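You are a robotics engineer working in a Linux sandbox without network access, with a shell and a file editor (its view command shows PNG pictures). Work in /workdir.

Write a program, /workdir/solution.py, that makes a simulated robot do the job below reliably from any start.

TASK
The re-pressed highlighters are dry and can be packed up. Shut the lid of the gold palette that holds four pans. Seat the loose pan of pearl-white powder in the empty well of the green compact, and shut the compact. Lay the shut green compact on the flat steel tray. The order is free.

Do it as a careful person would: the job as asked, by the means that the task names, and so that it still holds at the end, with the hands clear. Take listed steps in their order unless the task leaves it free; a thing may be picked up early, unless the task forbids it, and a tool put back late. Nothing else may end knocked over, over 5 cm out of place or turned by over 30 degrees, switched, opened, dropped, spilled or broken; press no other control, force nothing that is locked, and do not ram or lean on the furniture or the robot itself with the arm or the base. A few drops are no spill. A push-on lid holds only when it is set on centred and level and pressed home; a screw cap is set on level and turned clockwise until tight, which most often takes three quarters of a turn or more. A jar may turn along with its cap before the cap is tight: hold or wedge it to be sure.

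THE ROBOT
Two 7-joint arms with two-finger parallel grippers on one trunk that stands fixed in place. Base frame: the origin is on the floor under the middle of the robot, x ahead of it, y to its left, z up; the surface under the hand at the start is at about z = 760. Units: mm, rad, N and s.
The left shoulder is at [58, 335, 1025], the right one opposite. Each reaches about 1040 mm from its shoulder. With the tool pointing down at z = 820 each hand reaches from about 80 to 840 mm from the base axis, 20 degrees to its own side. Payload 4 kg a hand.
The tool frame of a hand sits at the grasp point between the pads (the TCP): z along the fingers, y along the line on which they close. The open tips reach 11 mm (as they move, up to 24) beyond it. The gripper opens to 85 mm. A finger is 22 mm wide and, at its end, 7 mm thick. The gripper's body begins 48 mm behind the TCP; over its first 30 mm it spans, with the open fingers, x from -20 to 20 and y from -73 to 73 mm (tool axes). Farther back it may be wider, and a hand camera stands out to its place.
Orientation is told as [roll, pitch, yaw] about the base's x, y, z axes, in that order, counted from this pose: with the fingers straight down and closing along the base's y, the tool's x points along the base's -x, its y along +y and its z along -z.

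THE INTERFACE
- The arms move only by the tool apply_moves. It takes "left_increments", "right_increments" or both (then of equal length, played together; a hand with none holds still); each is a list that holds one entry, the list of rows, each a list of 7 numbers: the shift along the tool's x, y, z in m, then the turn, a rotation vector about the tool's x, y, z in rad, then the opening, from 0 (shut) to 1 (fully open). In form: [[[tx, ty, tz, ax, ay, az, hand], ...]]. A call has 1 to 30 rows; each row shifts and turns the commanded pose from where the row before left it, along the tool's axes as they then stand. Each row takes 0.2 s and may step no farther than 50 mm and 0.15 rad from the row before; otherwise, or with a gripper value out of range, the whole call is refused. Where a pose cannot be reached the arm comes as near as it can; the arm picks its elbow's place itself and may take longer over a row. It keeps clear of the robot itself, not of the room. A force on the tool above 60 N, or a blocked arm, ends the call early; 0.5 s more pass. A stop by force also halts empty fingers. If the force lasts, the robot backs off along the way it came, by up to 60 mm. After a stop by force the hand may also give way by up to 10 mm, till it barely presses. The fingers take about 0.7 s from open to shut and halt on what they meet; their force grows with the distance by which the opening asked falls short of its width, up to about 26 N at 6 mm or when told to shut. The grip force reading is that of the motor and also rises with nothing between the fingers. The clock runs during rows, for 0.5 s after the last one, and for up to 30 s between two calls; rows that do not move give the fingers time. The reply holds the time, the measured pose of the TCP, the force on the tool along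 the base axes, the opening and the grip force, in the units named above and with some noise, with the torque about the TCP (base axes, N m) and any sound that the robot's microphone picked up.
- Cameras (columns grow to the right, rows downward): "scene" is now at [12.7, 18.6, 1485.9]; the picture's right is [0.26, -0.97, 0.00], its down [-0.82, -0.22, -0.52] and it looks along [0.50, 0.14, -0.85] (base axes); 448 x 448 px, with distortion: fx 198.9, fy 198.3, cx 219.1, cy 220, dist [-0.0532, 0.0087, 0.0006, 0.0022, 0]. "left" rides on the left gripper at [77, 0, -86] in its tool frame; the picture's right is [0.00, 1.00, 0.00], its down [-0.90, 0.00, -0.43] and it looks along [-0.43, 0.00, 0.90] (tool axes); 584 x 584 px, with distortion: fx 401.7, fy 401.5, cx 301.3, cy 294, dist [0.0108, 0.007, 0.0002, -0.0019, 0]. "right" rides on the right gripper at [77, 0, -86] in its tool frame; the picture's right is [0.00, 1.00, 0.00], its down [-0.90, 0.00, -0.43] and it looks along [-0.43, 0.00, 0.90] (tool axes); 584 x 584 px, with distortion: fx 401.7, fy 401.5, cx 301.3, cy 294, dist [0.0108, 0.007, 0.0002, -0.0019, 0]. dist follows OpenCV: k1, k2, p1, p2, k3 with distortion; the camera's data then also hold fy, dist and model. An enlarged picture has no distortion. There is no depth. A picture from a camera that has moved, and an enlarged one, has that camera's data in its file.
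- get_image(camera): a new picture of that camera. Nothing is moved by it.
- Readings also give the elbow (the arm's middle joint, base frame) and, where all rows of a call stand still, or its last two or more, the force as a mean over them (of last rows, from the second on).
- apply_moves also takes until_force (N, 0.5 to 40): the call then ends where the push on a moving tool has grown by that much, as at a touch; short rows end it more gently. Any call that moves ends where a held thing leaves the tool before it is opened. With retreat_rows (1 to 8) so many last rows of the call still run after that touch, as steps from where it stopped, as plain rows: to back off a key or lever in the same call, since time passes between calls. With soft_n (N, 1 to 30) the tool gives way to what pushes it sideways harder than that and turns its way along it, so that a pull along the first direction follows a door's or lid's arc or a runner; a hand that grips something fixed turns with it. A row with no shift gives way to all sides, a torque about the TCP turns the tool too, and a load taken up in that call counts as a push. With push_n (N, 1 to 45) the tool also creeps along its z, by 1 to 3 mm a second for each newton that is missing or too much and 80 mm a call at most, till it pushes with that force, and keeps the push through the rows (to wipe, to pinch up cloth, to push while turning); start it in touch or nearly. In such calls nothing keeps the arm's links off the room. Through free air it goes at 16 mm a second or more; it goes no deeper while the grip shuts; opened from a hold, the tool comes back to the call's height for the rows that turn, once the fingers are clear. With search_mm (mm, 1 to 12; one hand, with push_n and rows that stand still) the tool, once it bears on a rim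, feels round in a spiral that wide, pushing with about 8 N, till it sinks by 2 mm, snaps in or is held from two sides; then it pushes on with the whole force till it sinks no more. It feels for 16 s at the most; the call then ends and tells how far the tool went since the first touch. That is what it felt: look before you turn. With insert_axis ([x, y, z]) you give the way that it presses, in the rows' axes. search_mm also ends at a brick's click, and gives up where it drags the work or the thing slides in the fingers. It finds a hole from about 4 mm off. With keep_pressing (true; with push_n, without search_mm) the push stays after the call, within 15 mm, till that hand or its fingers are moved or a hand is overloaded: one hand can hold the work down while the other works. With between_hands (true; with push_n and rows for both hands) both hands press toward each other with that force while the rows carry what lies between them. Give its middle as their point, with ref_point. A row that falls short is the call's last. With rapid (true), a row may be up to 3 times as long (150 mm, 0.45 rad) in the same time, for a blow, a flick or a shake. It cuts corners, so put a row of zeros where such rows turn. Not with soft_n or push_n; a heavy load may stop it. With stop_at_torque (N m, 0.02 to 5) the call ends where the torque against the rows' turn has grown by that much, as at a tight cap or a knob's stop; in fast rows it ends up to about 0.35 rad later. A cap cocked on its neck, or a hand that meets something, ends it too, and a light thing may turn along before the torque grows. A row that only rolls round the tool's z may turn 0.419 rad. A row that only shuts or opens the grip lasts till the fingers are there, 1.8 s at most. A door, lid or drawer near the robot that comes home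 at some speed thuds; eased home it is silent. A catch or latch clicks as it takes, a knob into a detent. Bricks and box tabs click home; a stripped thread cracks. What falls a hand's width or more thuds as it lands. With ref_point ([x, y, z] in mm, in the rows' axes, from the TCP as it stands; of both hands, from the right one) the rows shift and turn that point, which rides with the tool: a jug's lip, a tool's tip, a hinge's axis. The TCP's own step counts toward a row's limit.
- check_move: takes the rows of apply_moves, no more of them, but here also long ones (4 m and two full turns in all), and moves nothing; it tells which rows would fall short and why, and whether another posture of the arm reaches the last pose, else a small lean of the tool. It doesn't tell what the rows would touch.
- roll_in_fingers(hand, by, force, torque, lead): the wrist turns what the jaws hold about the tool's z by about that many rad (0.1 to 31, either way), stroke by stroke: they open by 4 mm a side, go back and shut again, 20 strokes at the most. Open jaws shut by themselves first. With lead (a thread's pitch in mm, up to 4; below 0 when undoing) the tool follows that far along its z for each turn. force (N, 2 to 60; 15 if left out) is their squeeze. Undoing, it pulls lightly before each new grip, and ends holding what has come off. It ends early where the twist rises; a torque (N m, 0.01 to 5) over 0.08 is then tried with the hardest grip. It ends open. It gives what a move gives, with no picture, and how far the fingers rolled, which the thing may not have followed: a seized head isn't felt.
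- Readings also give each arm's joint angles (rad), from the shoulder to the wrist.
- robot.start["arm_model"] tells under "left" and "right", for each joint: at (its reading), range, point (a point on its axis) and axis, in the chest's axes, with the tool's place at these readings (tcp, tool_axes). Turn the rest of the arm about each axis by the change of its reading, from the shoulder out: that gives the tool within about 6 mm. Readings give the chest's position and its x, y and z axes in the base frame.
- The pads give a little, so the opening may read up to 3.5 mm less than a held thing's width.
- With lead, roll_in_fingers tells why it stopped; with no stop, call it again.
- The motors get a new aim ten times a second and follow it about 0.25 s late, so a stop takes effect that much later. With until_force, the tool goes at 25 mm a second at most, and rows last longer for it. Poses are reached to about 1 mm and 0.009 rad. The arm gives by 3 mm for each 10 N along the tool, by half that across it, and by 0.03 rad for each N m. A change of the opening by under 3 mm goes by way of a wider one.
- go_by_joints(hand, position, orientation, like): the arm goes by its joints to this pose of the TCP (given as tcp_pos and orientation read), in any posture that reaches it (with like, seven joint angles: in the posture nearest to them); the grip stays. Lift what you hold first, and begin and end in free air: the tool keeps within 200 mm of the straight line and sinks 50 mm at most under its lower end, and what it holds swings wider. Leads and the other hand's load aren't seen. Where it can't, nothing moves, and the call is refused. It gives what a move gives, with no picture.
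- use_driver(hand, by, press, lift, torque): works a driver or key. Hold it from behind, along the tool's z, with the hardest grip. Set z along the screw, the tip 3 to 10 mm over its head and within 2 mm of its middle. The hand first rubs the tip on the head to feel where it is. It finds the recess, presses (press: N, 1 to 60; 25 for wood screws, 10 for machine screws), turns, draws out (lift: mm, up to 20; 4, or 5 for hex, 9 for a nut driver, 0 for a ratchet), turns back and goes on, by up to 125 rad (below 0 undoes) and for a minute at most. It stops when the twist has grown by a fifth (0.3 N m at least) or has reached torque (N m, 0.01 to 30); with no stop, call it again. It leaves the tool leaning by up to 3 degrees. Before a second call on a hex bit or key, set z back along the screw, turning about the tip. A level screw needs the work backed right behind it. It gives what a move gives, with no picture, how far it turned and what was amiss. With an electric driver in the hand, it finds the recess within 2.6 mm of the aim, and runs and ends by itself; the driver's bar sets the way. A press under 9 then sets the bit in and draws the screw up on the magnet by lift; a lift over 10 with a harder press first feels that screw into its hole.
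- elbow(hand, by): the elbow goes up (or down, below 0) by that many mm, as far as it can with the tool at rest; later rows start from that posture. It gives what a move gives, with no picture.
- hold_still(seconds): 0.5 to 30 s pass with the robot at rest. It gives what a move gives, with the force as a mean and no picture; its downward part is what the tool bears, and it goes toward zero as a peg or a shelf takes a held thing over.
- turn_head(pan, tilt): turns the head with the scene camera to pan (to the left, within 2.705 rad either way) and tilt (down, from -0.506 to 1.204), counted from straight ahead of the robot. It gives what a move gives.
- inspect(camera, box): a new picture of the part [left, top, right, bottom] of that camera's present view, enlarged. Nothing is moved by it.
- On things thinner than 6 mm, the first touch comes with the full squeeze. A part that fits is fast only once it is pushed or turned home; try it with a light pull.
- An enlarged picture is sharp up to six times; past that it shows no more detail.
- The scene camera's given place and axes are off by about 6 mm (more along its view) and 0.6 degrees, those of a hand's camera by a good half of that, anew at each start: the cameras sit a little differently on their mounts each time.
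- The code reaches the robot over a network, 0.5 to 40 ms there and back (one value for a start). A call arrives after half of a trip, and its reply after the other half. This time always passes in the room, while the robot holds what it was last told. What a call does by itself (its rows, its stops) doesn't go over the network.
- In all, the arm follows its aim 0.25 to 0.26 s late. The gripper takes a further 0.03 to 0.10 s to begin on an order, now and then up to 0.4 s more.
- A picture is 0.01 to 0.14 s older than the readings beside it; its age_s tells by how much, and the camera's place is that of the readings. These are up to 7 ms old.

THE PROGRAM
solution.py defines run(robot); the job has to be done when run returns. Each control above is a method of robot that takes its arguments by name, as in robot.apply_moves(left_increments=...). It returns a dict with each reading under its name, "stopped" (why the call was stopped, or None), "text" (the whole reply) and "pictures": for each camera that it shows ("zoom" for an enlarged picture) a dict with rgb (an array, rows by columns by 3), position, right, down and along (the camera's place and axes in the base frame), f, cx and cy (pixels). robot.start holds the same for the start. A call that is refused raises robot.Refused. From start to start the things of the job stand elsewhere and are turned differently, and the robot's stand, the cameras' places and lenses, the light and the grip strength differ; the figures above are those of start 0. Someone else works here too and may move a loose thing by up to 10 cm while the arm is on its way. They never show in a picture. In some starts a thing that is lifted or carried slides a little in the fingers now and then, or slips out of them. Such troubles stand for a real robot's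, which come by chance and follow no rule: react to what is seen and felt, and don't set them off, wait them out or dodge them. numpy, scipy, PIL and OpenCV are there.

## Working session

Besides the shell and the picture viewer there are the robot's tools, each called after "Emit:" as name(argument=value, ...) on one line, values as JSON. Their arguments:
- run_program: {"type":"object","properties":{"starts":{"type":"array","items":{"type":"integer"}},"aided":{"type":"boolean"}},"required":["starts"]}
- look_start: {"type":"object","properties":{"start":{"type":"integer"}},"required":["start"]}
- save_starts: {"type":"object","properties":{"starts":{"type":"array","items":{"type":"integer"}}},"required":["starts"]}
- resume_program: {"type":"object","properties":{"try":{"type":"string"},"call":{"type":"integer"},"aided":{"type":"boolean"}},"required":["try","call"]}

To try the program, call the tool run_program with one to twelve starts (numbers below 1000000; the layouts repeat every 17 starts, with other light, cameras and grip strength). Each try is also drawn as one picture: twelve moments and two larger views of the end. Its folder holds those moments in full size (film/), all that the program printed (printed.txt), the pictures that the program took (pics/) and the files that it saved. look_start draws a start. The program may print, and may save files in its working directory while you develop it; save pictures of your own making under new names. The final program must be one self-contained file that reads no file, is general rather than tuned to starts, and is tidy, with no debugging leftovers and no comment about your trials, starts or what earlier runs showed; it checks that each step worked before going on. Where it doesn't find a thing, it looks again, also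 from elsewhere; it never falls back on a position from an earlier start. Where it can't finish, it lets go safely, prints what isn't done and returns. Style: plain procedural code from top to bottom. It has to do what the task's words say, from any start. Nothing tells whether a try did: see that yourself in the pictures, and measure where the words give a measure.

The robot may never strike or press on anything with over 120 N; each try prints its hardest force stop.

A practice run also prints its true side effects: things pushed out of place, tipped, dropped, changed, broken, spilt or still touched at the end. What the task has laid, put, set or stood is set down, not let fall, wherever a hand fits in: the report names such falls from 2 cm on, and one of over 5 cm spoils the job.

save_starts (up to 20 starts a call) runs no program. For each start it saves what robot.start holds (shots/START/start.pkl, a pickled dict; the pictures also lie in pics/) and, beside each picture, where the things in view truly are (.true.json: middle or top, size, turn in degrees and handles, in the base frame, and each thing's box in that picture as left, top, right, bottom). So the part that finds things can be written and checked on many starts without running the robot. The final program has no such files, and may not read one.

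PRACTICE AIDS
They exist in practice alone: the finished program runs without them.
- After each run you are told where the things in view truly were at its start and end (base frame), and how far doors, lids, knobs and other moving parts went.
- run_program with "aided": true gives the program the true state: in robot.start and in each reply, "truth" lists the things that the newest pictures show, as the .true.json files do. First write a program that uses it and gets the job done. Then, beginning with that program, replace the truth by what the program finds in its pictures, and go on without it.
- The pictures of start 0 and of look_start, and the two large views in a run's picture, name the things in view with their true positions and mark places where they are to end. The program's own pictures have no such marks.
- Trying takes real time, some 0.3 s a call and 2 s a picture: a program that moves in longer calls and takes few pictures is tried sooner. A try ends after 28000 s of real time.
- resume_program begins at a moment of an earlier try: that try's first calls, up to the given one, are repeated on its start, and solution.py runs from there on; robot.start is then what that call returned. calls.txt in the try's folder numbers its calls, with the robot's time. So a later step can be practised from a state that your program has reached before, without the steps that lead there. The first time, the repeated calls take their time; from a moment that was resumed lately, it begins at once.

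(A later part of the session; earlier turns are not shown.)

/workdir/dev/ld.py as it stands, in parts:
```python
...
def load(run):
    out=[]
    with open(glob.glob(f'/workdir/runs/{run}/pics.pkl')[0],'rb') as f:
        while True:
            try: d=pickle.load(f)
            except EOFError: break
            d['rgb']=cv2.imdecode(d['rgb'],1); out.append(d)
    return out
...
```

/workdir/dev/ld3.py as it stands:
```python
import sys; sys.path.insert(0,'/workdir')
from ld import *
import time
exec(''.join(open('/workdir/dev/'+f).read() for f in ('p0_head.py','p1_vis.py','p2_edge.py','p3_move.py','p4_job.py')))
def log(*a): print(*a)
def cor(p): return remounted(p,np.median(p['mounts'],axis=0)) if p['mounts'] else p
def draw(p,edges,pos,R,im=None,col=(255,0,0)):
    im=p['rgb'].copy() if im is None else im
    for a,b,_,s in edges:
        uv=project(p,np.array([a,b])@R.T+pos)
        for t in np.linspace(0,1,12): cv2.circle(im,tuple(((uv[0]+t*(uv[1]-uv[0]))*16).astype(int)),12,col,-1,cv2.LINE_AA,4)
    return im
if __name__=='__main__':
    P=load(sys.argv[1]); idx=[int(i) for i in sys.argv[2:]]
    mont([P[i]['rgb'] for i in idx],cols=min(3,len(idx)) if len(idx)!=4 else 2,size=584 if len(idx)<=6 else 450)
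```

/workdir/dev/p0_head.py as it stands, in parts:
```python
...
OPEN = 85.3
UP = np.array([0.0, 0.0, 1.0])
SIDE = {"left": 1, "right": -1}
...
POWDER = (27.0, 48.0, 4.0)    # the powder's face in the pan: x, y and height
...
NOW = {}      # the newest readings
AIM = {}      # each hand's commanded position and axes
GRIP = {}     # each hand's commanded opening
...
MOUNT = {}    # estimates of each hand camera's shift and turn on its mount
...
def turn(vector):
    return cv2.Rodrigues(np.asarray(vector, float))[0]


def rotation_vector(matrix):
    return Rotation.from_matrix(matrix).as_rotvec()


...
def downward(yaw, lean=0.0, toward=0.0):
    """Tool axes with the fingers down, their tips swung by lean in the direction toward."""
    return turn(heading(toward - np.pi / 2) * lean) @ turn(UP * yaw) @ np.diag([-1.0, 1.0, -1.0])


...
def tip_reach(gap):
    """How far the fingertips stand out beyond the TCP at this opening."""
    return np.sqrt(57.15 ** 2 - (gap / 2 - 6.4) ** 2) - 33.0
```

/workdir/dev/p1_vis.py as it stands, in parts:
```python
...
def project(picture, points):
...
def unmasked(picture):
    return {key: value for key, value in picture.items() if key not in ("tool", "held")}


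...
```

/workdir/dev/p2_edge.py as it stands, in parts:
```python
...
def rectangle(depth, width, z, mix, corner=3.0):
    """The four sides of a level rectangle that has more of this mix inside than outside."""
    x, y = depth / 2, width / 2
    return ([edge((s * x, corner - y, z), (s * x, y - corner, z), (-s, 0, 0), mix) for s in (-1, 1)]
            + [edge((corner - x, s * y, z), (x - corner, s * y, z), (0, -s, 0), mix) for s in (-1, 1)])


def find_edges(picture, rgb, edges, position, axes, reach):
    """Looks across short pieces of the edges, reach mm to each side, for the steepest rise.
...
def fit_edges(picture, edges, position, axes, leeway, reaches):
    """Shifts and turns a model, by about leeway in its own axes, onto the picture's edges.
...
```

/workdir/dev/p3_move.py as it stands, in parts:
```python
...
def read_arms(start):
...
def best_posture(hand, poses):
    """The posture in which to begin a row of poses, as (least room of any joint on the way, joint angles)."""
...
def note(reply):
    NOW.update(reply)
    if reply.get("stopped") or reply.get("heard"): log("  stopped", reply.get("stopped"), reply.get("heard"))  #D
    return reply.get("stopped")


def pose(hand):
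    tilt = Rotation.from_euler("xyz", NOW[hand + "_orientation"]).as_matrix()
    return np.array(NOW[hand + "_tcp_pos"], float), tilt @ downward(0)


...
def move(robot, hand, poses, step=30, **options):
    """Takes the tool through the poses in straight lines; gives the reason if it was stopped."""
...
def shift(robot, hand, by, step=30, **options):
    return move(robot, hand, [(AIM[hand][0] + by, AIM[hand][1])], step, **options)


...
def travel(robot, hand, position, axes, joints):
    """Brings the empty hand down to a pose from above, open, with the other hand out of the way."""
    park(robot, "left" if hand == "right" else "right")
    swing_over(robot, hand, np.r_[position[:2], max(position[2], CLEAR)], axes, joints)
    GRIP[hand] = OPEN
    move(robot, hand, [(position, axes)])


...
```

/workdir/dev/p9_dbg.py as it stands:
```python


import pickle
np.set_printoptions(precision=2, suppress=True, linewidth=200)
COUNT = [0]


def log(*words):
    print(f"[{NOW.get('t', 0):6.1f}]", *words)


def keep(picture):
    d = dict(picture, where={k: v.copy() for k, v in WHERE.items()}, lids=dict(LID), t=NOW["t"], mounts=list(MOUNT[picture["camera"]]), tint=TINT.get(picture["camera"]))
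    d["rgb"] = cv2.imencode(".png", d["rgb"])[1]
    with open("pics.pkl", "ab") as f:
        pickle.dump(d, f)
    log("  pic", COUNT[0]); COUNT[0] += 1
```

View /workdir/dev/m0.png

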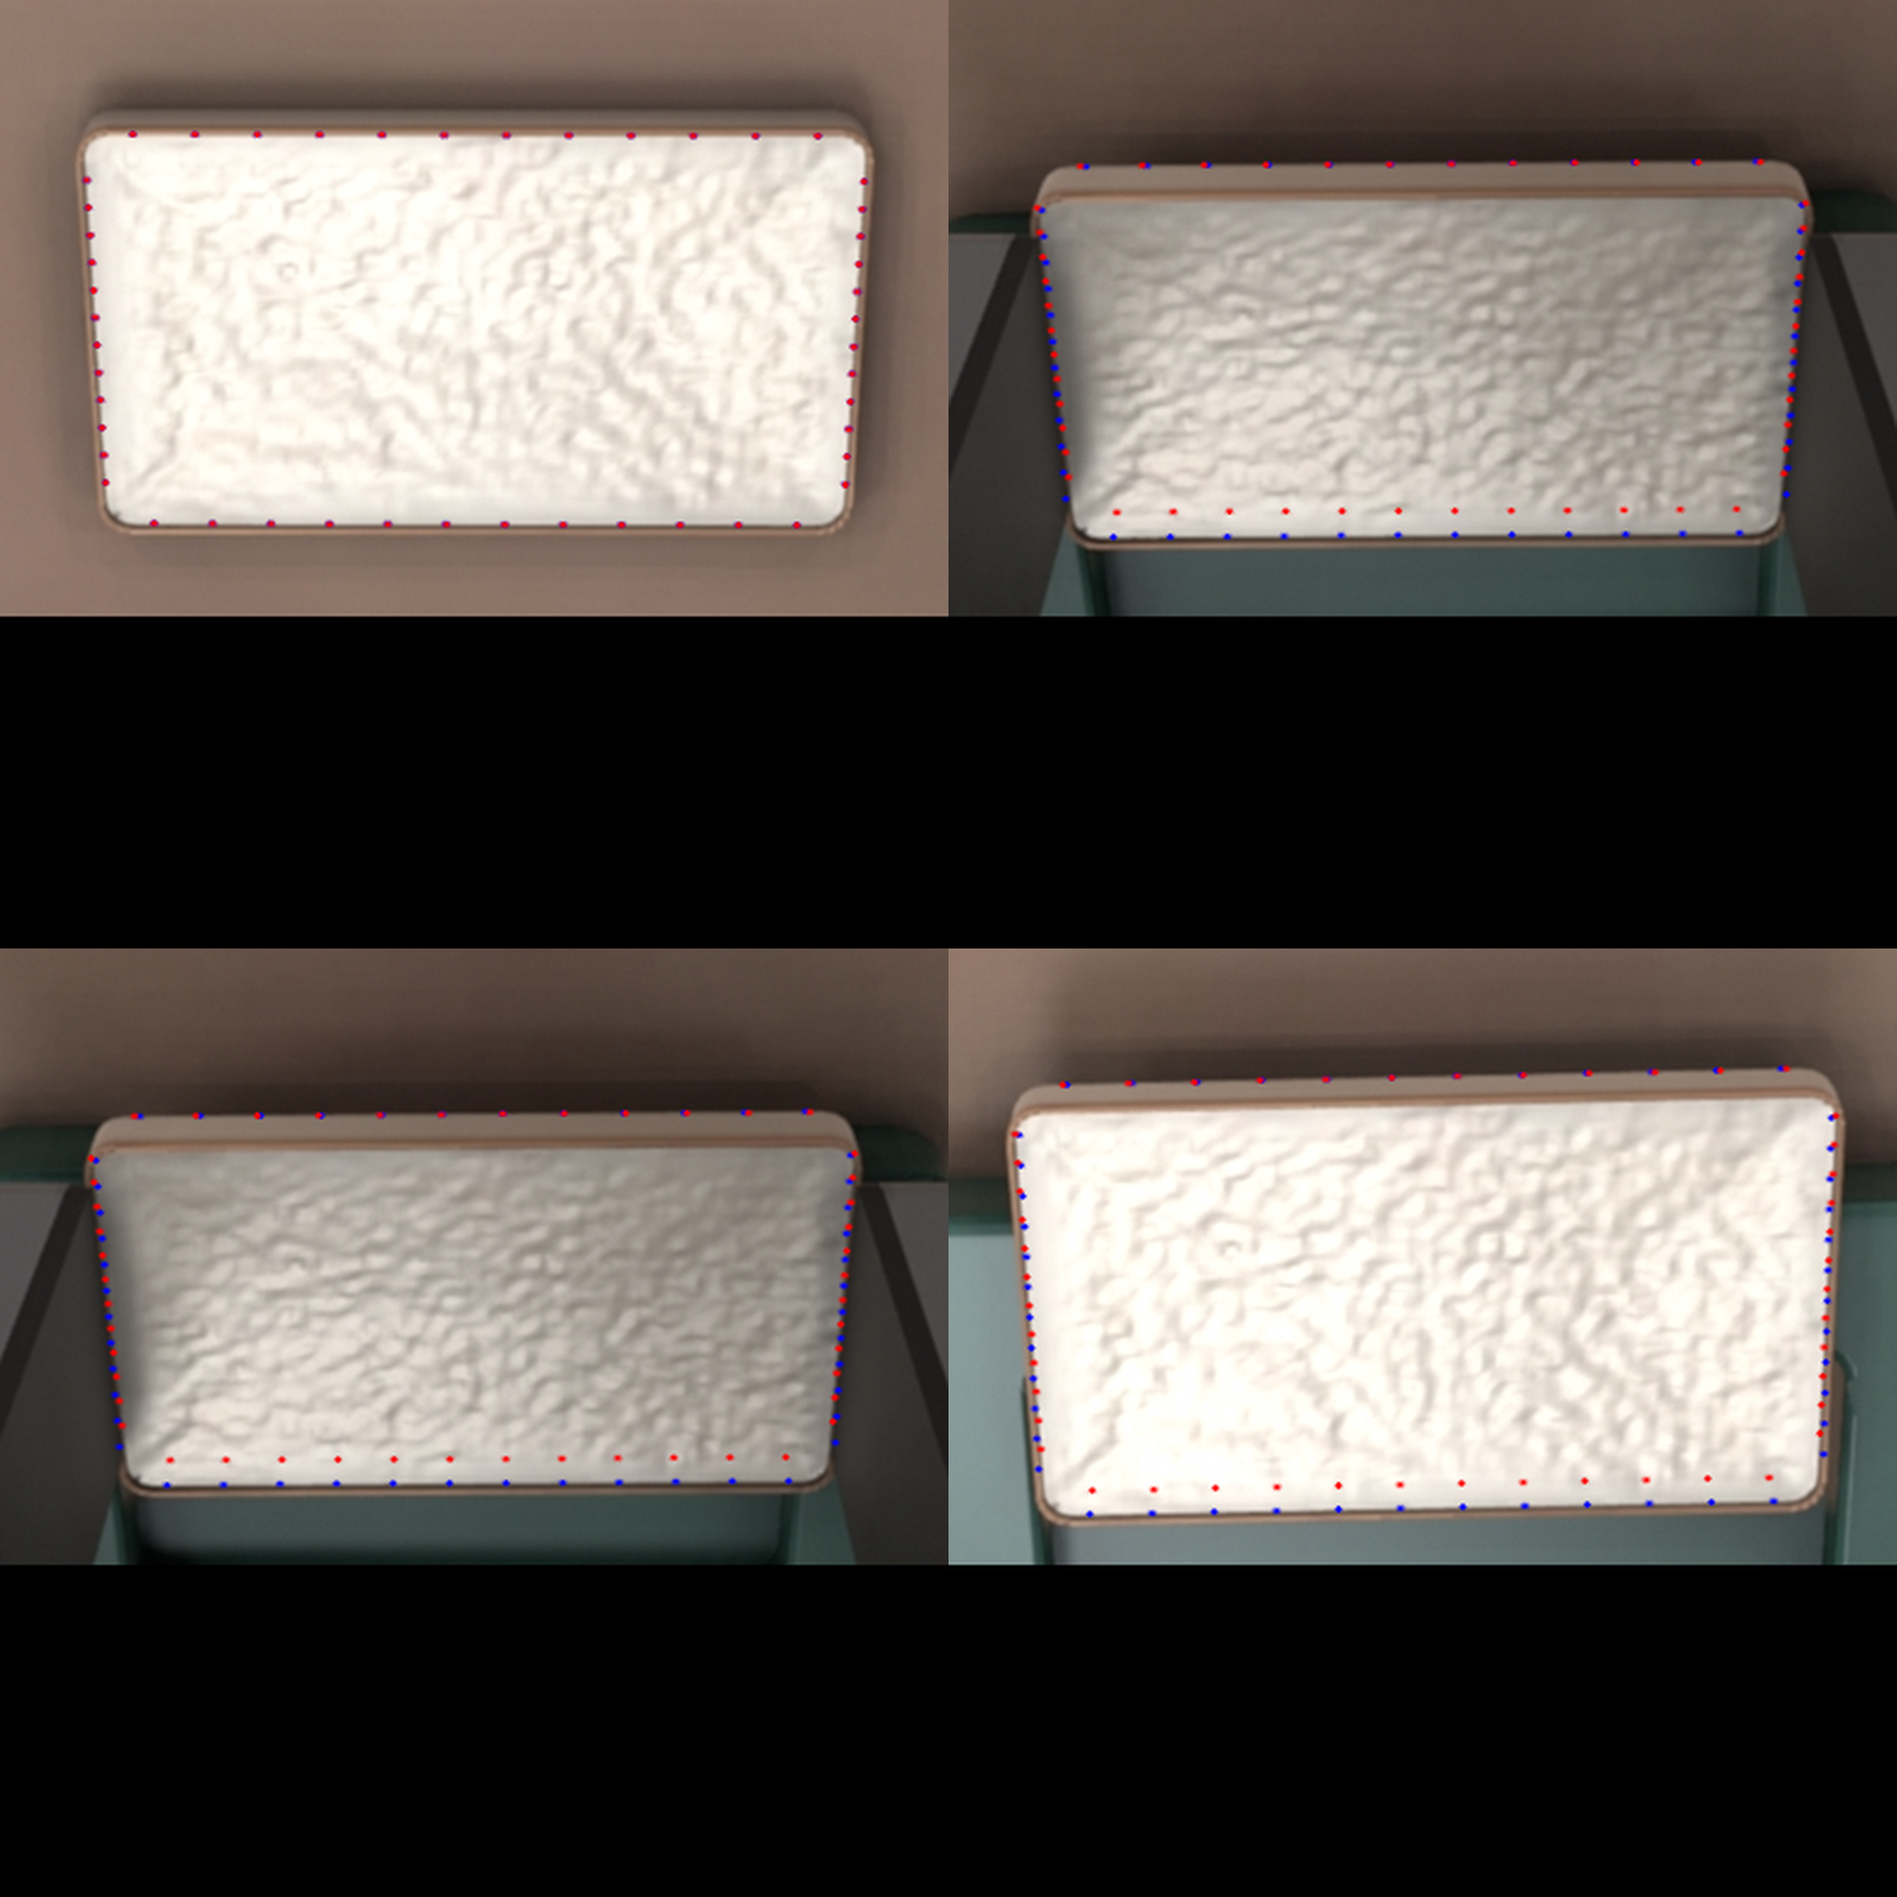

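```bash
cd /workdir/dev; cat > v3.py <<'E'
from ld3 import *
P=load('008_start17')
for mix in ((-0.6,0,1.5),(-1,0,1.5),(-1.2,0,1.5)):
  print(mix)
  for i in (12,14,16,24,30):
    p=unmasked(cor(P[i])); tcp,tool=P[i]['tool']; E=rectangle(*POWDER,mix)
    if i in(14,16): pos,R=tcp+tool@(0,0,tip_reach(P[i]['gap'])+1.4),tool@downward(0)
    else: pos,R={12:([606.76,-24.49,760],1.43),24:([478.04,-123.87,768],1.6),30:([479,-145.7,766],1.6)}[i]; pos=np.array(pos); R=turn(UP*R)
    a,b,q=fit_edges(p,E,pos,R,[5,1,2,.01,.08,.02],(5,2,1,1)); print('  ',i,(a-pos)@R,(100*rotation_vector(R.T@b)).round(1),q,end=' | ')
    a,b,q=fit_edges(p,E,pos,R,[5,1,2,.0001,.0001,.02],(5,2,1,1)); print((a-pos)@R,q,end=' ')
    rgb=cv2.GaussianBlur(p['rgb'].astype(np.float32),(0,0),1.)
    for e in E:
        f=find_edges(p,rgb,[e],a,b,3); r=(((project(p,f[:,:3]@b.T+a)-f[:,3:5])*f[:,5:7]).sum(1)/(p['f']/np.linalg.norm(a-p['position']))); print(np.median(r).round(2),abs(r).max().round(1),np.median(f[:,7]).round(2),end='; ')
    print()
E
python3 v3.py; grep -n -A3 -m3 'apply_moves' ../runs/008_start17/calls.txt | cut -c1-200
```

```text
(-0.6, 0, 1.5)
   12 [0.01 0.   0.16] [ 0.2 -0.4 -0.2] 1.0 | [-0.05  0.    0.05] 1.0 -0.01 0.0 0.22; -0.01 0.0 0.19; 0.02 0.0 0.2; 0.02 0.0 0.2; 
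   14 [-1.75  0.21  0.8 ] [ -0.3 -11.9   0.8] 1.0 | [-2.95  0.2   0.62] 0.6666666666666666 0.01 0.0 0.2; 1.69 1.7 0.25; -0.01 0.0 0.17; -0.0 0.1 0.21; 
   16 [-1.95  0.11  0.37] [ -0.1 -11.9   0.8] 1.0 | [-3.17  0.1   0.21] 0.6666666666666666 0.02 0.0 0.19; 1.68 1.7 0.21; -0.01 0.0 0.17; -0.01 0.1 0.22; 
   24 [-0.55  0.01  0.09] [ 0.1 -0.6 -0.2] 1.0 | [-0.64  0.01 -0.05] 1.0 -0.02 0.0 0.23; -0.02 0.0 0.18; 0.02 0.0 0.2; 0.02 0.0 0.19; 
   30 [-1.43 -0.22 -0.41] [ 0.2 20.3 -0.1] 1.0 | [ 0.26 -0.22 -0.22] 0.6666666666666666 1.73 1.7 0.2; 0.01 0.0 0.19; -0.06 0.3 0.18; -0.06 0.3 0.19; 
(-1, 0, 1.5)
   12 [0.02 0.01 0.23] [ 0.2 -0.4 -0.2] 1.0 | [-0.04  0.01  0.13] 1.0 -0.01 0.0 0.16; -0.01 0.0 0.14; 0.02 0.0 0.14; 0.01 0.0 0.14; 
   14 [-0.5   0.22  0.43] [-0.6  1.6  0.5] 1.0 | [-0.2   0.2   0.12] 1.0 -0.08 0.1 0.12; -0.12 0.2 0.16; 0.08 0.1 0.11; 0.09 0.1 0.11; 
   16 [-0.71  0.11  0.01] [-0.5  1.5  0.5] 1.0 | [-0.42  0.1  -0.3 ] 1.0 -0.08 0.1 0.12; -0.12 0.1 0.15; 0.09 0.1 0.1; 0.09 0.1 0.11; 
   24 [-0.54  0.01  0.15] [ 0.1 -0.5 -0.1] 1.0 | [-0.62  0.01  0.02] 1.0 -0.02 0.0 0.16; -0.02 0.0 0.14; 0.02 0.0 0.14; 0.02 0.0 0.13; 
   30 [-1.4  -0.22 -0.33] [ 0.2 19.9 -0.1] 1.0 | [ 0.27 -0.22 -0.11] 0.6666666666666666 1.7 1.7 0.14; 0.01 0.0 0.13; -0.07 0.3 0.13; -0.07 0.3 0.14; 
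(-1.2, 0, 1.5)
   12 [0.03 0.02 0.3 ] [ 0.1 -0.3 -0.2] 1.0 | [-0.02  0.02  0.22] 1.0 -0.01 0.0 0.13; -0.01 0.0 0.11; 0.01 0.0 0.11; 0.01 0.0 0.12; 
   14 [-0.38  0.22  0.3 ] [-0.6  1.3  0.6] 1.0 | [-0.14  0.2   0.03] 1.0 -0.06 0.1 0.11; -0.09 0.1 0.11; 0.07 0.1 0.06; 0.07 0.1 0.06; 
   16 [-0.6   0.11 -0.12] [-0.5  1.2  0.5] 1.0 | [-0.37  0.1  -0.37] 1.0 -0.06 0.1 0.11; -0.08 0.1 0.12; 0.06 0.1 0.06; 0.07 0.1 0.06; 
   24 [-0.53  0.01  0.2 ] [ 0.  -0.4 -0.1] 1.0 | [-0.6   0.01  0.08] 1.0 -0.02 0.0 0.12; -0.01 0.0 0.12; 0.01 0.0 0.11; 0.01 0.0 0.11; 
   30 [-1.38 -0.21 -0.26] [ 0.1 19.7 -0. ] 1.0 | [ 0.29 -0.21 -0.02] 0.6666666666666666 1.68 1.7 0.1; 0.01 0.0 0.1; -0.07 0.3 0.11; -0.07 0.3 0.12; 
9:9 23.6 s apply_moves
10-10 23.7 s get_image
11-11 27.5 s go_by_joints
12:12 28.6 s apply_moves
13:13 30.2 s apply_moves
14-14 32.7 s apply_moves
15-15 39.3 s apply_moves
16-16 40.0 s apply_moves
```

```bash
cd /workdir/dev; cat > x1.py <<'E'

def run(robot):
    note(robot.start); read_arms(robot.start)
    for hand in SIDE: AIM[hand], GRIP[hand], MOUNT[hand] = pose(hand), OPEN, []
    h='right'; p=np.array([480,-145,830.]); R=downward(-1.55)
    travel(robot,h,p,R,best_posture(h,[(p,R)])[1])
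    def show(tag): print(tag,(pose(h)[0]-p).round(1),'err',(pose(h)[0]-AIM[h][0]).round(1),(1000*rotation_vector(pose(h)[1]@AIM[h][1].T)).round(0),NOW[h+'_joint angles'])
    show('start')
    for ax in range(3):
        for s in [1]*7+[-1]*7:
            shift(robot,h,np.eye(3)[ax]*0.35*s); show('xyz'[ax]+'+-'[s<0])
    for k in range(3):
        note(robot.hold_still(seconds=1)); show('still')
    rng=np.random.default_rng(0)
    for k in range(6):
        g=p+rng.normal(size=3)*4
        move(robot,h,[(g,R)],5); show('go')
        move(robot,h,[(g+np.array([1,1,1])*a,R) for a in (3,-2.5,2,-1.6,1.2,-0.9,0.6,-0.3,0) for _ in range(2)],10); show('  dither')
E
cat p0_head.py p1_vis.py p2_edge.py p3_move.py p4_job.py p9_dbg.py x1.py > ../solution.py
```

```text
(no output)
```

Emit:
run_program(starts=[17], aided=true)

```text
start 17: the program ran to its end; ended at 90 s after 60 calls; force stops 0; side effects: none; picture: runs/009_start17/film.png
truly, at the start (base frame, mm): palette lid middle [790.0, -37.0, 804.0], turned to 105.0 degrees (shut 0.0, open 180.0); pearl highlighter pan middle [607.0, -25.0, 762.0], turned 172.0 degrees; well of the compact top [530.0, 0.0, 763.0], turned -120.0 degrees; compact lid middle [563.0, -19.0, 792.0], turned to 110.1 degrees (shut 0.0, open 110.0); powder compact middle [530.0, 0.0, 764.0], turned -120.0 degrees; drying tray top [469.0, 268.0, 761.0], turned -121.0 degrees; drying tray middle [469.0, 268.0, 764.0], turned -121.0 degrees; paper towel middle [773.0, -255.0, 761.0], its own corners [[752.0, -177.0, 764.0], [697.0, -283.0, 760.0], [795.0, -333.0, 760.0], [849.0, -227.0, 761.0]], 100% lying open; peach highlighter pan middle [742.0, 4.0, 771.0], turned -87.0 degrees; copper highlighter pan middle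 [773.0, 6.0, 771.0], turned -87.0 degrees; silicone applicator brush middle [792.0, 169.0, 769.0], turned 0.0 degrees; makeup spatula middle [785.0, 185.0, 767.0], turned -1.0 degrees; lipstick cap middle [785.0, 135.0, 775.0], turned 86.0 degrees; highlighter palette middle [788.0, 7.0, 770.0], turned -87.0 degrees; pan tamper middle [800.0, -395.0, 789.0], turned -75.0 degrees; bronze highlighter pan middle [803.0, 8.0, 771.0], turned -87.0 degrees
truly, at the end (base frame, mm): palette lid middle [790.0, -37.0, 804.0], turned to 105.0 degrees (shut 0.0, open 180.0); pearl highlighter pan middle [607.0, -25.0, 762.0], turned 172.0 degrees; well of the compact top [530.0, 0.0, 763.0], turned -120.0 degrees; compact lid middle [563.0, -19.0, 792.0], turned to 110.1 degrees (shut 0.0, open 110.0); powder compact middle [530.0, 0.0, 764.0], turned -120.0 degrees; drying tray top [469.0, 268.0, 761.0], turned -121.0 degrees; sticky note middle [500.0, 550.0, 760.0], its own corners [[462.0, 585.0, 760.0], [465.0, 512.0, 760.0], [538.0, 514.0, 760.0], [535.0, 588.0, 760.0]], 100% lying open; sticky note middle [500.0, 650.0, 760.0], its own corners [[461.0, 684.0, 760.0], [466.0, 611.0, 760.0], [539.0, 616.0, 760.0], [534.0, 689.0, 760.0]], 100% lying open; peach highlighter pan middle [742.0, 4.0, 771.0], turned -87.0 degrees; paper towel middle [773.0, -255.0, 761.0], its own corners [[752.0, -177.0, 764.0], [697.0, -283.0, 760.0], [795.0, -333.0, 760.0], [849.0, -227.0, 761.0]], 100% lying open; copper highlighter pan middle [773.0, 6.0, 771.0], turned -87.0 degrees; highlighter palette middle [788.0, 7.0, 770.0], turned -87.0 degrees; bronze highlighter pan middle [803.0, 8.0, 771.0], turned -87.0 degrees; ribbed hand towel middle [798.0, 50.0, 763.0], its own corners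 [[655.0, 223.0, 763.0], [665.0, -126.0, 763.0], [924.0, -138.0, 763.0], [920.0, 233.0, 763.0]], 100% lying open; champagne highlighter pan middle [833.0, 9.0, 771.0], turned -87.0 degrees; pan tamper middle [800.0, -395.0, 789.0], turned -75.0 degrees
truly, parts that move: palette lid turns from 0 (shut) to 180 (open) degrees: 105 at the start, 105 to 105 on the way, 105 at the end; compact lid turns from 0 (shut) to 110 (open) degrees: 110.1 at the start, 110.1 to 110.1 on the way, 110.1 at the end
  -0.5  0.7] [2. 2. 0.] [0.38, 0.613, -0.044, 1.765, 0.031, 0.766, 1.152]
z+ [ 0.8 -0.3  2.9] err [ 0.8 -0.3  0.4] [2. 4. 0.] [0.38, 0.614, -0.044, 1.761, 0.031, 0.768, 1.152]
z- [ 0.8 -0.3  3. ] err [ 0.8 -0.3  0.9] [2. 2. 0.] [0.38, 0.614, -0.044, 1.761, 0.031, 0.768, 1.152]
z- [ 0.3 -0.4  2.5] err [ 0.3 -0.4  0.7] [2. 2. 0.] [0.38, 0.614, -0.044, 1.763, 0.031, 0.766, 1.152]
z- [ 0.3 -0.3  1.4] err [ 0.3 -0.3 -0. ] [2. 4. 0.] [0.38, 0.616, -0.044, 1.765, 0.033, 0.764, 1.152]
z- [ 0.4 -0.3  1.6] err [ 0.4 -0.3  0.5] [2. 2. 0.] [0.38, 0.616, -0.044, 1.763, 0.033, 0.764, 1.152]
z- [ 0.4 -0.3  1.5] err [ 0.4 -0.3  0.8] [2. 2. 0.] [0.38, 0.616, -0.044, 1.763, 0.033, 0.764, 1.152]
z- [ 0.2 -0.3  0.2] err [ 0.2 -0.3 -0.1] [2. 4. 0.] [0.38, 0.618, -0.044, 1.765, 0.033, 0.761, 1.152]
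z- [ 0.3 -0.3  0.4] err [ 0.3 -0.3  0.4] [2. 2. 0.] [0.38, 0.618, -0.044, 1.765, 0.033, 0.761, 1.152]
still [ 0.3 -0.3  0.3] err [ 0.3 -0.3  0.3] [2. 2. 0.] [0.38, 0.618, -0.044, 1.765, 0.033, 0.761, 1.152]
still [ 0.3 -0.2  0.3] err [ 0.3 -0.2  0.3] [2. 2. 0.] [0.38, 0.618, -0.044, 1.765, 0.033, 0.761, 1.152]
still [ 0.3 -0.3  0.3] err [ 0.3 -0.3  0.3] [2. 2. 0.] [0.38, 0.618, -0.044, 1.765, 0.033, 0.761, 1.152]
go [-0.2 -1.6  2.7] err [-0.7 -1.1  0.1] [2. 2. 0.] [0.377, 0.613, -0.044, 1.766, 0.033, 0.764, 1.154]
  dither [ 0.3 -1.1  2.7] err [-0.2 -0.6  0.1] [-5. -2.  0.] [0.386, 0.613, -0.04, 1.766, 0.042, 0.763, 1.141]
go [ 0.6 -1.8  1.4] err [ 0.2  0.3 -0. ] [-5. -2.  0.] [0.384, 0.616, -0.04, 1.766, 0.042, 0.761, 1.143]
  dither [ 0.7 -2.2  0.9] err [ 0.3 -0.1 -0.5] [-5. -2.  0.] [0.393, 0.616, -0.026, 1.768, 0.031, 0.759, 1.154]
go [ 4.   3.4 -3.2] err [-1.2 -0.4 -0.4] [-5. -2.  0.] [0.401, 0.632, -0.026, 1.752, 0.031, 0.759, 1.145]
  dither [ 4.1  2.6 -3. ] err [-1.1 -1.2 -0.2] [-5. -2.  0.] [0.398, 0.63, -0.03, 1.752, 0.035, 0.757, 1.145]
go [-5.  -2.4  0. ] err [ 0.1  0.1 -0.2] [-5. -3.  0.] [0.394, 0.607, -0.031, 1.787, 0.035, 0.745, 1.145]
  dither [-4.9 -2.6  0.6] err [ 0.2 -0.1  0.4] [-5. -2.  0.] [0.391, 0.607, -0.035, 1.787, 0.038, 0.749, 1.143]
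go [-8.8 -1.5 -4.4] err [ 0.5 -0.6  0.6] [-5. -2.  0.] [0.396, 0.611, -0.035, 1.801, 0.04, 0.73, 1.136]
  dither [-9.  -1.2 -5.3] err [ 0.3 -0.3 -0.3] [-5. -2.  0.] [0.394, 0.613, -0.038, 1.803, 0.042, 0.728, 1.133]
go [-2.1 -2.2 -1.2] err [ 0.8 -0.   0.1] [-5. -2.  0.] [0.386, 0.616, -0.04, 1.778, 0.044, 0.749, 1.141]
  dither [-2.2 -3.  -1.2] err [ 0.7 -0.8  0.1] [-5. -2.  0.] [0.391, 0.614, -0.03, 1.78, 0.035, 0.747, 1.15]
```

```bash
cd /workdir; cat runs/009_start17/printed.txt | head -45
```

```text
start [ 0.  -1.3  0. ] err [ 0.  -1.3  0. ] [2. 4. 0.] [0.38, 0.618, -0.04, 1.768, 0.03, 0.759, 1.155]
x+ [ 0.  -1.3  0.3] err [-0.4 -1.3  0.3] [2. 2. 0.] [0.38, 0.618, -0.04, 1.768, 0.03, 0.759, 1.155]
x+ [ 0.9 -1.   0.5] err [ 0.2 -1.   0.5] [2. 4. 0.] [0.38, 0.62, -0.04, 1.765, 0.03, 0.761, 1.155]
x+ [ 0.9 -1.   0.6] err [-0.2 -1.   0.6] [2. 2. 0.] [0.38, 0.62, -0.04, 1.765, 0.03, 0.761, 1.155]
x+ [ 0.6 -0.1  0.3] err [-0.8 -0.1  0.3] [2. 2. 0.] [0.382, 0.62, -0.04, 1.765, 0.031, 0.761, 1.154]
x+ [1.4 0.3 0.4] err [-0.4  0.3  0.4] [2. 4. 0.] [0.382, 0.621, -0.04, 1.761, 0.031, 0.763, 1.154]
x+ [1.4 0.3 0.5] err [-0.7  0.3  0.5] [2. 2. 0.] [0.382, 0.62, -0.04, 1.761, 0.031, 0.763, 1.154]
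x+ [1.4 0.3 0.5] err [-1.1  0.3  0.5] [2. 2. 0.] [0.382, 0.62, -0.04, 1.761, 0.031, 0.763, 1.154]
x- [ 2.1 -0.6  0.4] err [-0.  -0.6  0.4] [2. 2. 0.] [0.38, 0.62, -0.042, 1.761, 0.031, 0.763, 1.155]
x- [1.6 0.3 0.4] err [-0.2  0.3  0.4] [2. 2. 0.] [0.382, 0.62, -0.04, 1.761, 0.031, 0.763, 1.154]
x- [ 1.  -0.9  0.5] err [-0.4 -0.9  0.5] [2. 2. 0.] [0.379, 0.618, -0.042, 1.765, 0.031, 0.761, 1.155]
x- [0.7 0.  0.6] err [-0.4  0.   0.6] [2. 2. 0.] [0.382, 0.618, -0.042, 1.763, 0.031, 0.761, 1.154]
x- [0.7 0.  0.6] err [-0.   0.   0.6] [2. 2. 0.] [0.382, 0.618, -0.042, 1.763, 0.031, 0.761, 1.154]
x- [-0.3 -0.3  0.7] err [-0.7 -0.3  0.7] [2. 2. 0.] [0.382, 0.616, -0.042, 1.768, 0.031, 0.759, 1.154]
x- [-0.8  0.5  0.7] err [-0.8  0.5  0.7] [2. 2. 0.] [0.384, 0.616, -0.042, 1.766, 0.031, 0.761, 1.15]
y+ [-0.8  0.4  0.7] err [-0.8  0.1  0.7] [2. 2. 0.] [0.384, 0.616, -0.042, 1.766, 0.031, 0.761, 1.15]
y+ [-0.8  0.4  0.7] err [-0.8 -0.3  0.7] [2. 2. 0.] [0.384, 0.616, -0.042, 1.766, 0.031, 0.761, 1.15]
y+ [0.3 0.8 0.6] err [ 0.3 -0.2  0.6] [2. 4. 0.] [0.384, 0.62, -0.042, 1.763, 0.031, 0.763, 1.15]
y+ [0.3 0.8 0.7] err [ 0.3 -0.6  0.7] [2. 2. 0.] [0.384, 0.618, -0.042, 1.763, 0.031, 0.763, 1.15]
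y+ [0.3 0.8 0.7] err [ 0.3 -0.9  0.7] [2. 2. 0.] [0.384, 0.618, -0.042, 1.763, 0.031, 0.763, 1.15]
y+ [-0.1  1.9  0.8] err [-0.1 -0.2  0.8] [2. 2. 0.] [0.386, 0.618, -0.042, 1.763, 0.031, 0.763, 1.148]
y+ [-0.2  1.9  0.8] err [-0.2 -0.5  0.8] [2. 2. 0.] [0.386, 0.618, -0.042, 1.763, 0.031, 0.763, 1.148]
y- [1.2 1.4 1.8] err [ 1.2 -0.7  1.8] [2. 2. 0.] [0.384, 0.618, -0.042, 1.759, 0.031, 0.766, 1.15]
y- [1.  1.4 0.6] err [ 1.  -0.3  0.6] [2. 4. 0.] [0.384, 0.62, -0.042, 1.759, 0.031, 0.764, 1.15]
y- [0.1 0.8 0.9] err [ 0.1 -0.6  0.9] [2. 2. 0.] [0.384, 0.618, -0.042, 1.763, 0.031, 0.763, 1.15]
y- [0.1 0.7 0.8] err [ 0.1 -0.3  0.8] [2. 2. 0.] [0.384, 0.618, -0.042, 1.763, 0.031, 0.763, 1.15]
y- [0.1 0.7 0.8] err [0.1 0.  0.8] [2. 2. 0.] [0.384, 0.618, -0.042, 1.763, 0.031, 0.763, 1.15]
y- [ 0.5 -0.3  0.8] err [ 0.5 -0.7  0.8] [2. 2. 0.] [0.38, 0.618, -0.042, 1.763, 0.031, 0.763, 1.154]
y- [ 0.5 -0.3  0.8] err [ 0.5 -0.3  0.8] [2. 2. 0.] [0.38, 0.618, -0.042, 1.763, 0.031, 0.763, 1.154]
z+ [ 0.5 -0.2  0.8] err [ 0.5 -0.2  0.4] [2. 2. 0.] [0.38, 0.618, -0.042, 1.763, 0.031, 0.763, 1.154]
z+ [ 0.7 -0.1  1.8] err [ 0.7 -0.1  1.1] [2. 2. 0.] [0.38, 0.616, -0.042, 1.763, 0.031, 0.764, 1.154]
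z+ [-0.1 -0.6  2. ] err [-0.1 -0.6  0.9] [2. 2. 0.] [0.38, 0.614, -0.042, 1.766, 0.031, 0.763, 1.152]
z+ [ 0.  -0.4  3. ] err [ 0.  -0.4  1.6] [2. 2. 0.] [0.38, 0.613, -0.044, 1.765, 0.031, 0.766, 1.152]
z+ [-0.1 -0.5  2.8] err [-0.1 -0.5  1. ] [2. 2. 0.] [0.38, 0.613, -0.044, 1.765, 0.031, 0.766, 1.152]
z+ [ 0.  -0.5  2.8] err [ 0.  -0.5  0.7] [2. 2. 0.] [0.38, 0.613, -0.044, 1.765, 0.031, 0.766, 1.152]
z+ [ 0.8 -0.3  2.9] err [ 0.8 -0.3  0.4] [2. 4. 0.] [0.38, 0.614, -0.044, 1.761, 0.031, 0.768, 1.152]
z- [ 0.8 -0.3  3. ] err [ 0.8 -0.3  0.9] [2. 2. 0.] [0.38, 0.614, -0.044, 1.761, 0.031, 0.768, 1.152]
z- [ 0.3 -0.4  2.5] err [ 0.3 -0.4  0.7] [2. 2. 0.] [0.38, 0.614, -0.044, 1.763, 0.031, 0.766, 1.152]
z- [ 0.3 -0.3  1.4] err [ 0.3 -0.3 -0. ] [2. 4. 0.] [0.38, 0.616, -0.044, 1.765, 0.033, 0.764, 1.152]
z- [ 0.4 -0.3  1.6] err [ 0.4 -0.3  0.5] [2. 2. 0.] [0.38, 0.616, -0.044, 1.763, 0.033, 0.764, 1.152]
z- [ 0.4 -0.3  1.5] err [ 0.4 -0.3  0.8] [2. 2. 0.] [0.38, 0.616, -0.044, 1.763, 0.033, 0.764, 1.152]
z- [ 0.2 -0.3  0.2] err [ 0.2 -0.3 -0.1] [2. 4. 0.] [0.38, 0.618, -0.044, 1.765, 0.033, 0.761, 1.152]
z- [ 0.3 -0.3  0.4] err [ 0.3 -0.3  0.4] [2. 2. 0.] [0.38, 0.618, -0.044, 1.765, 0.033, 0.761, 1.152]
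still [ 0.3 -0.3  0.3] err [ 0.3 -0.3  0.3] [2. 2. 0.] [0.38, 0.618, -0.044, 1.765, 0.033, 0.761, 1.152]
still [ 0.3 -0.2  0.3] err [ 0.3 -0.2  0.3] [2. 2. 0.] [0.38, 0.618, -0.044, 1.765, 0.033, 0.761, 1.152]
```

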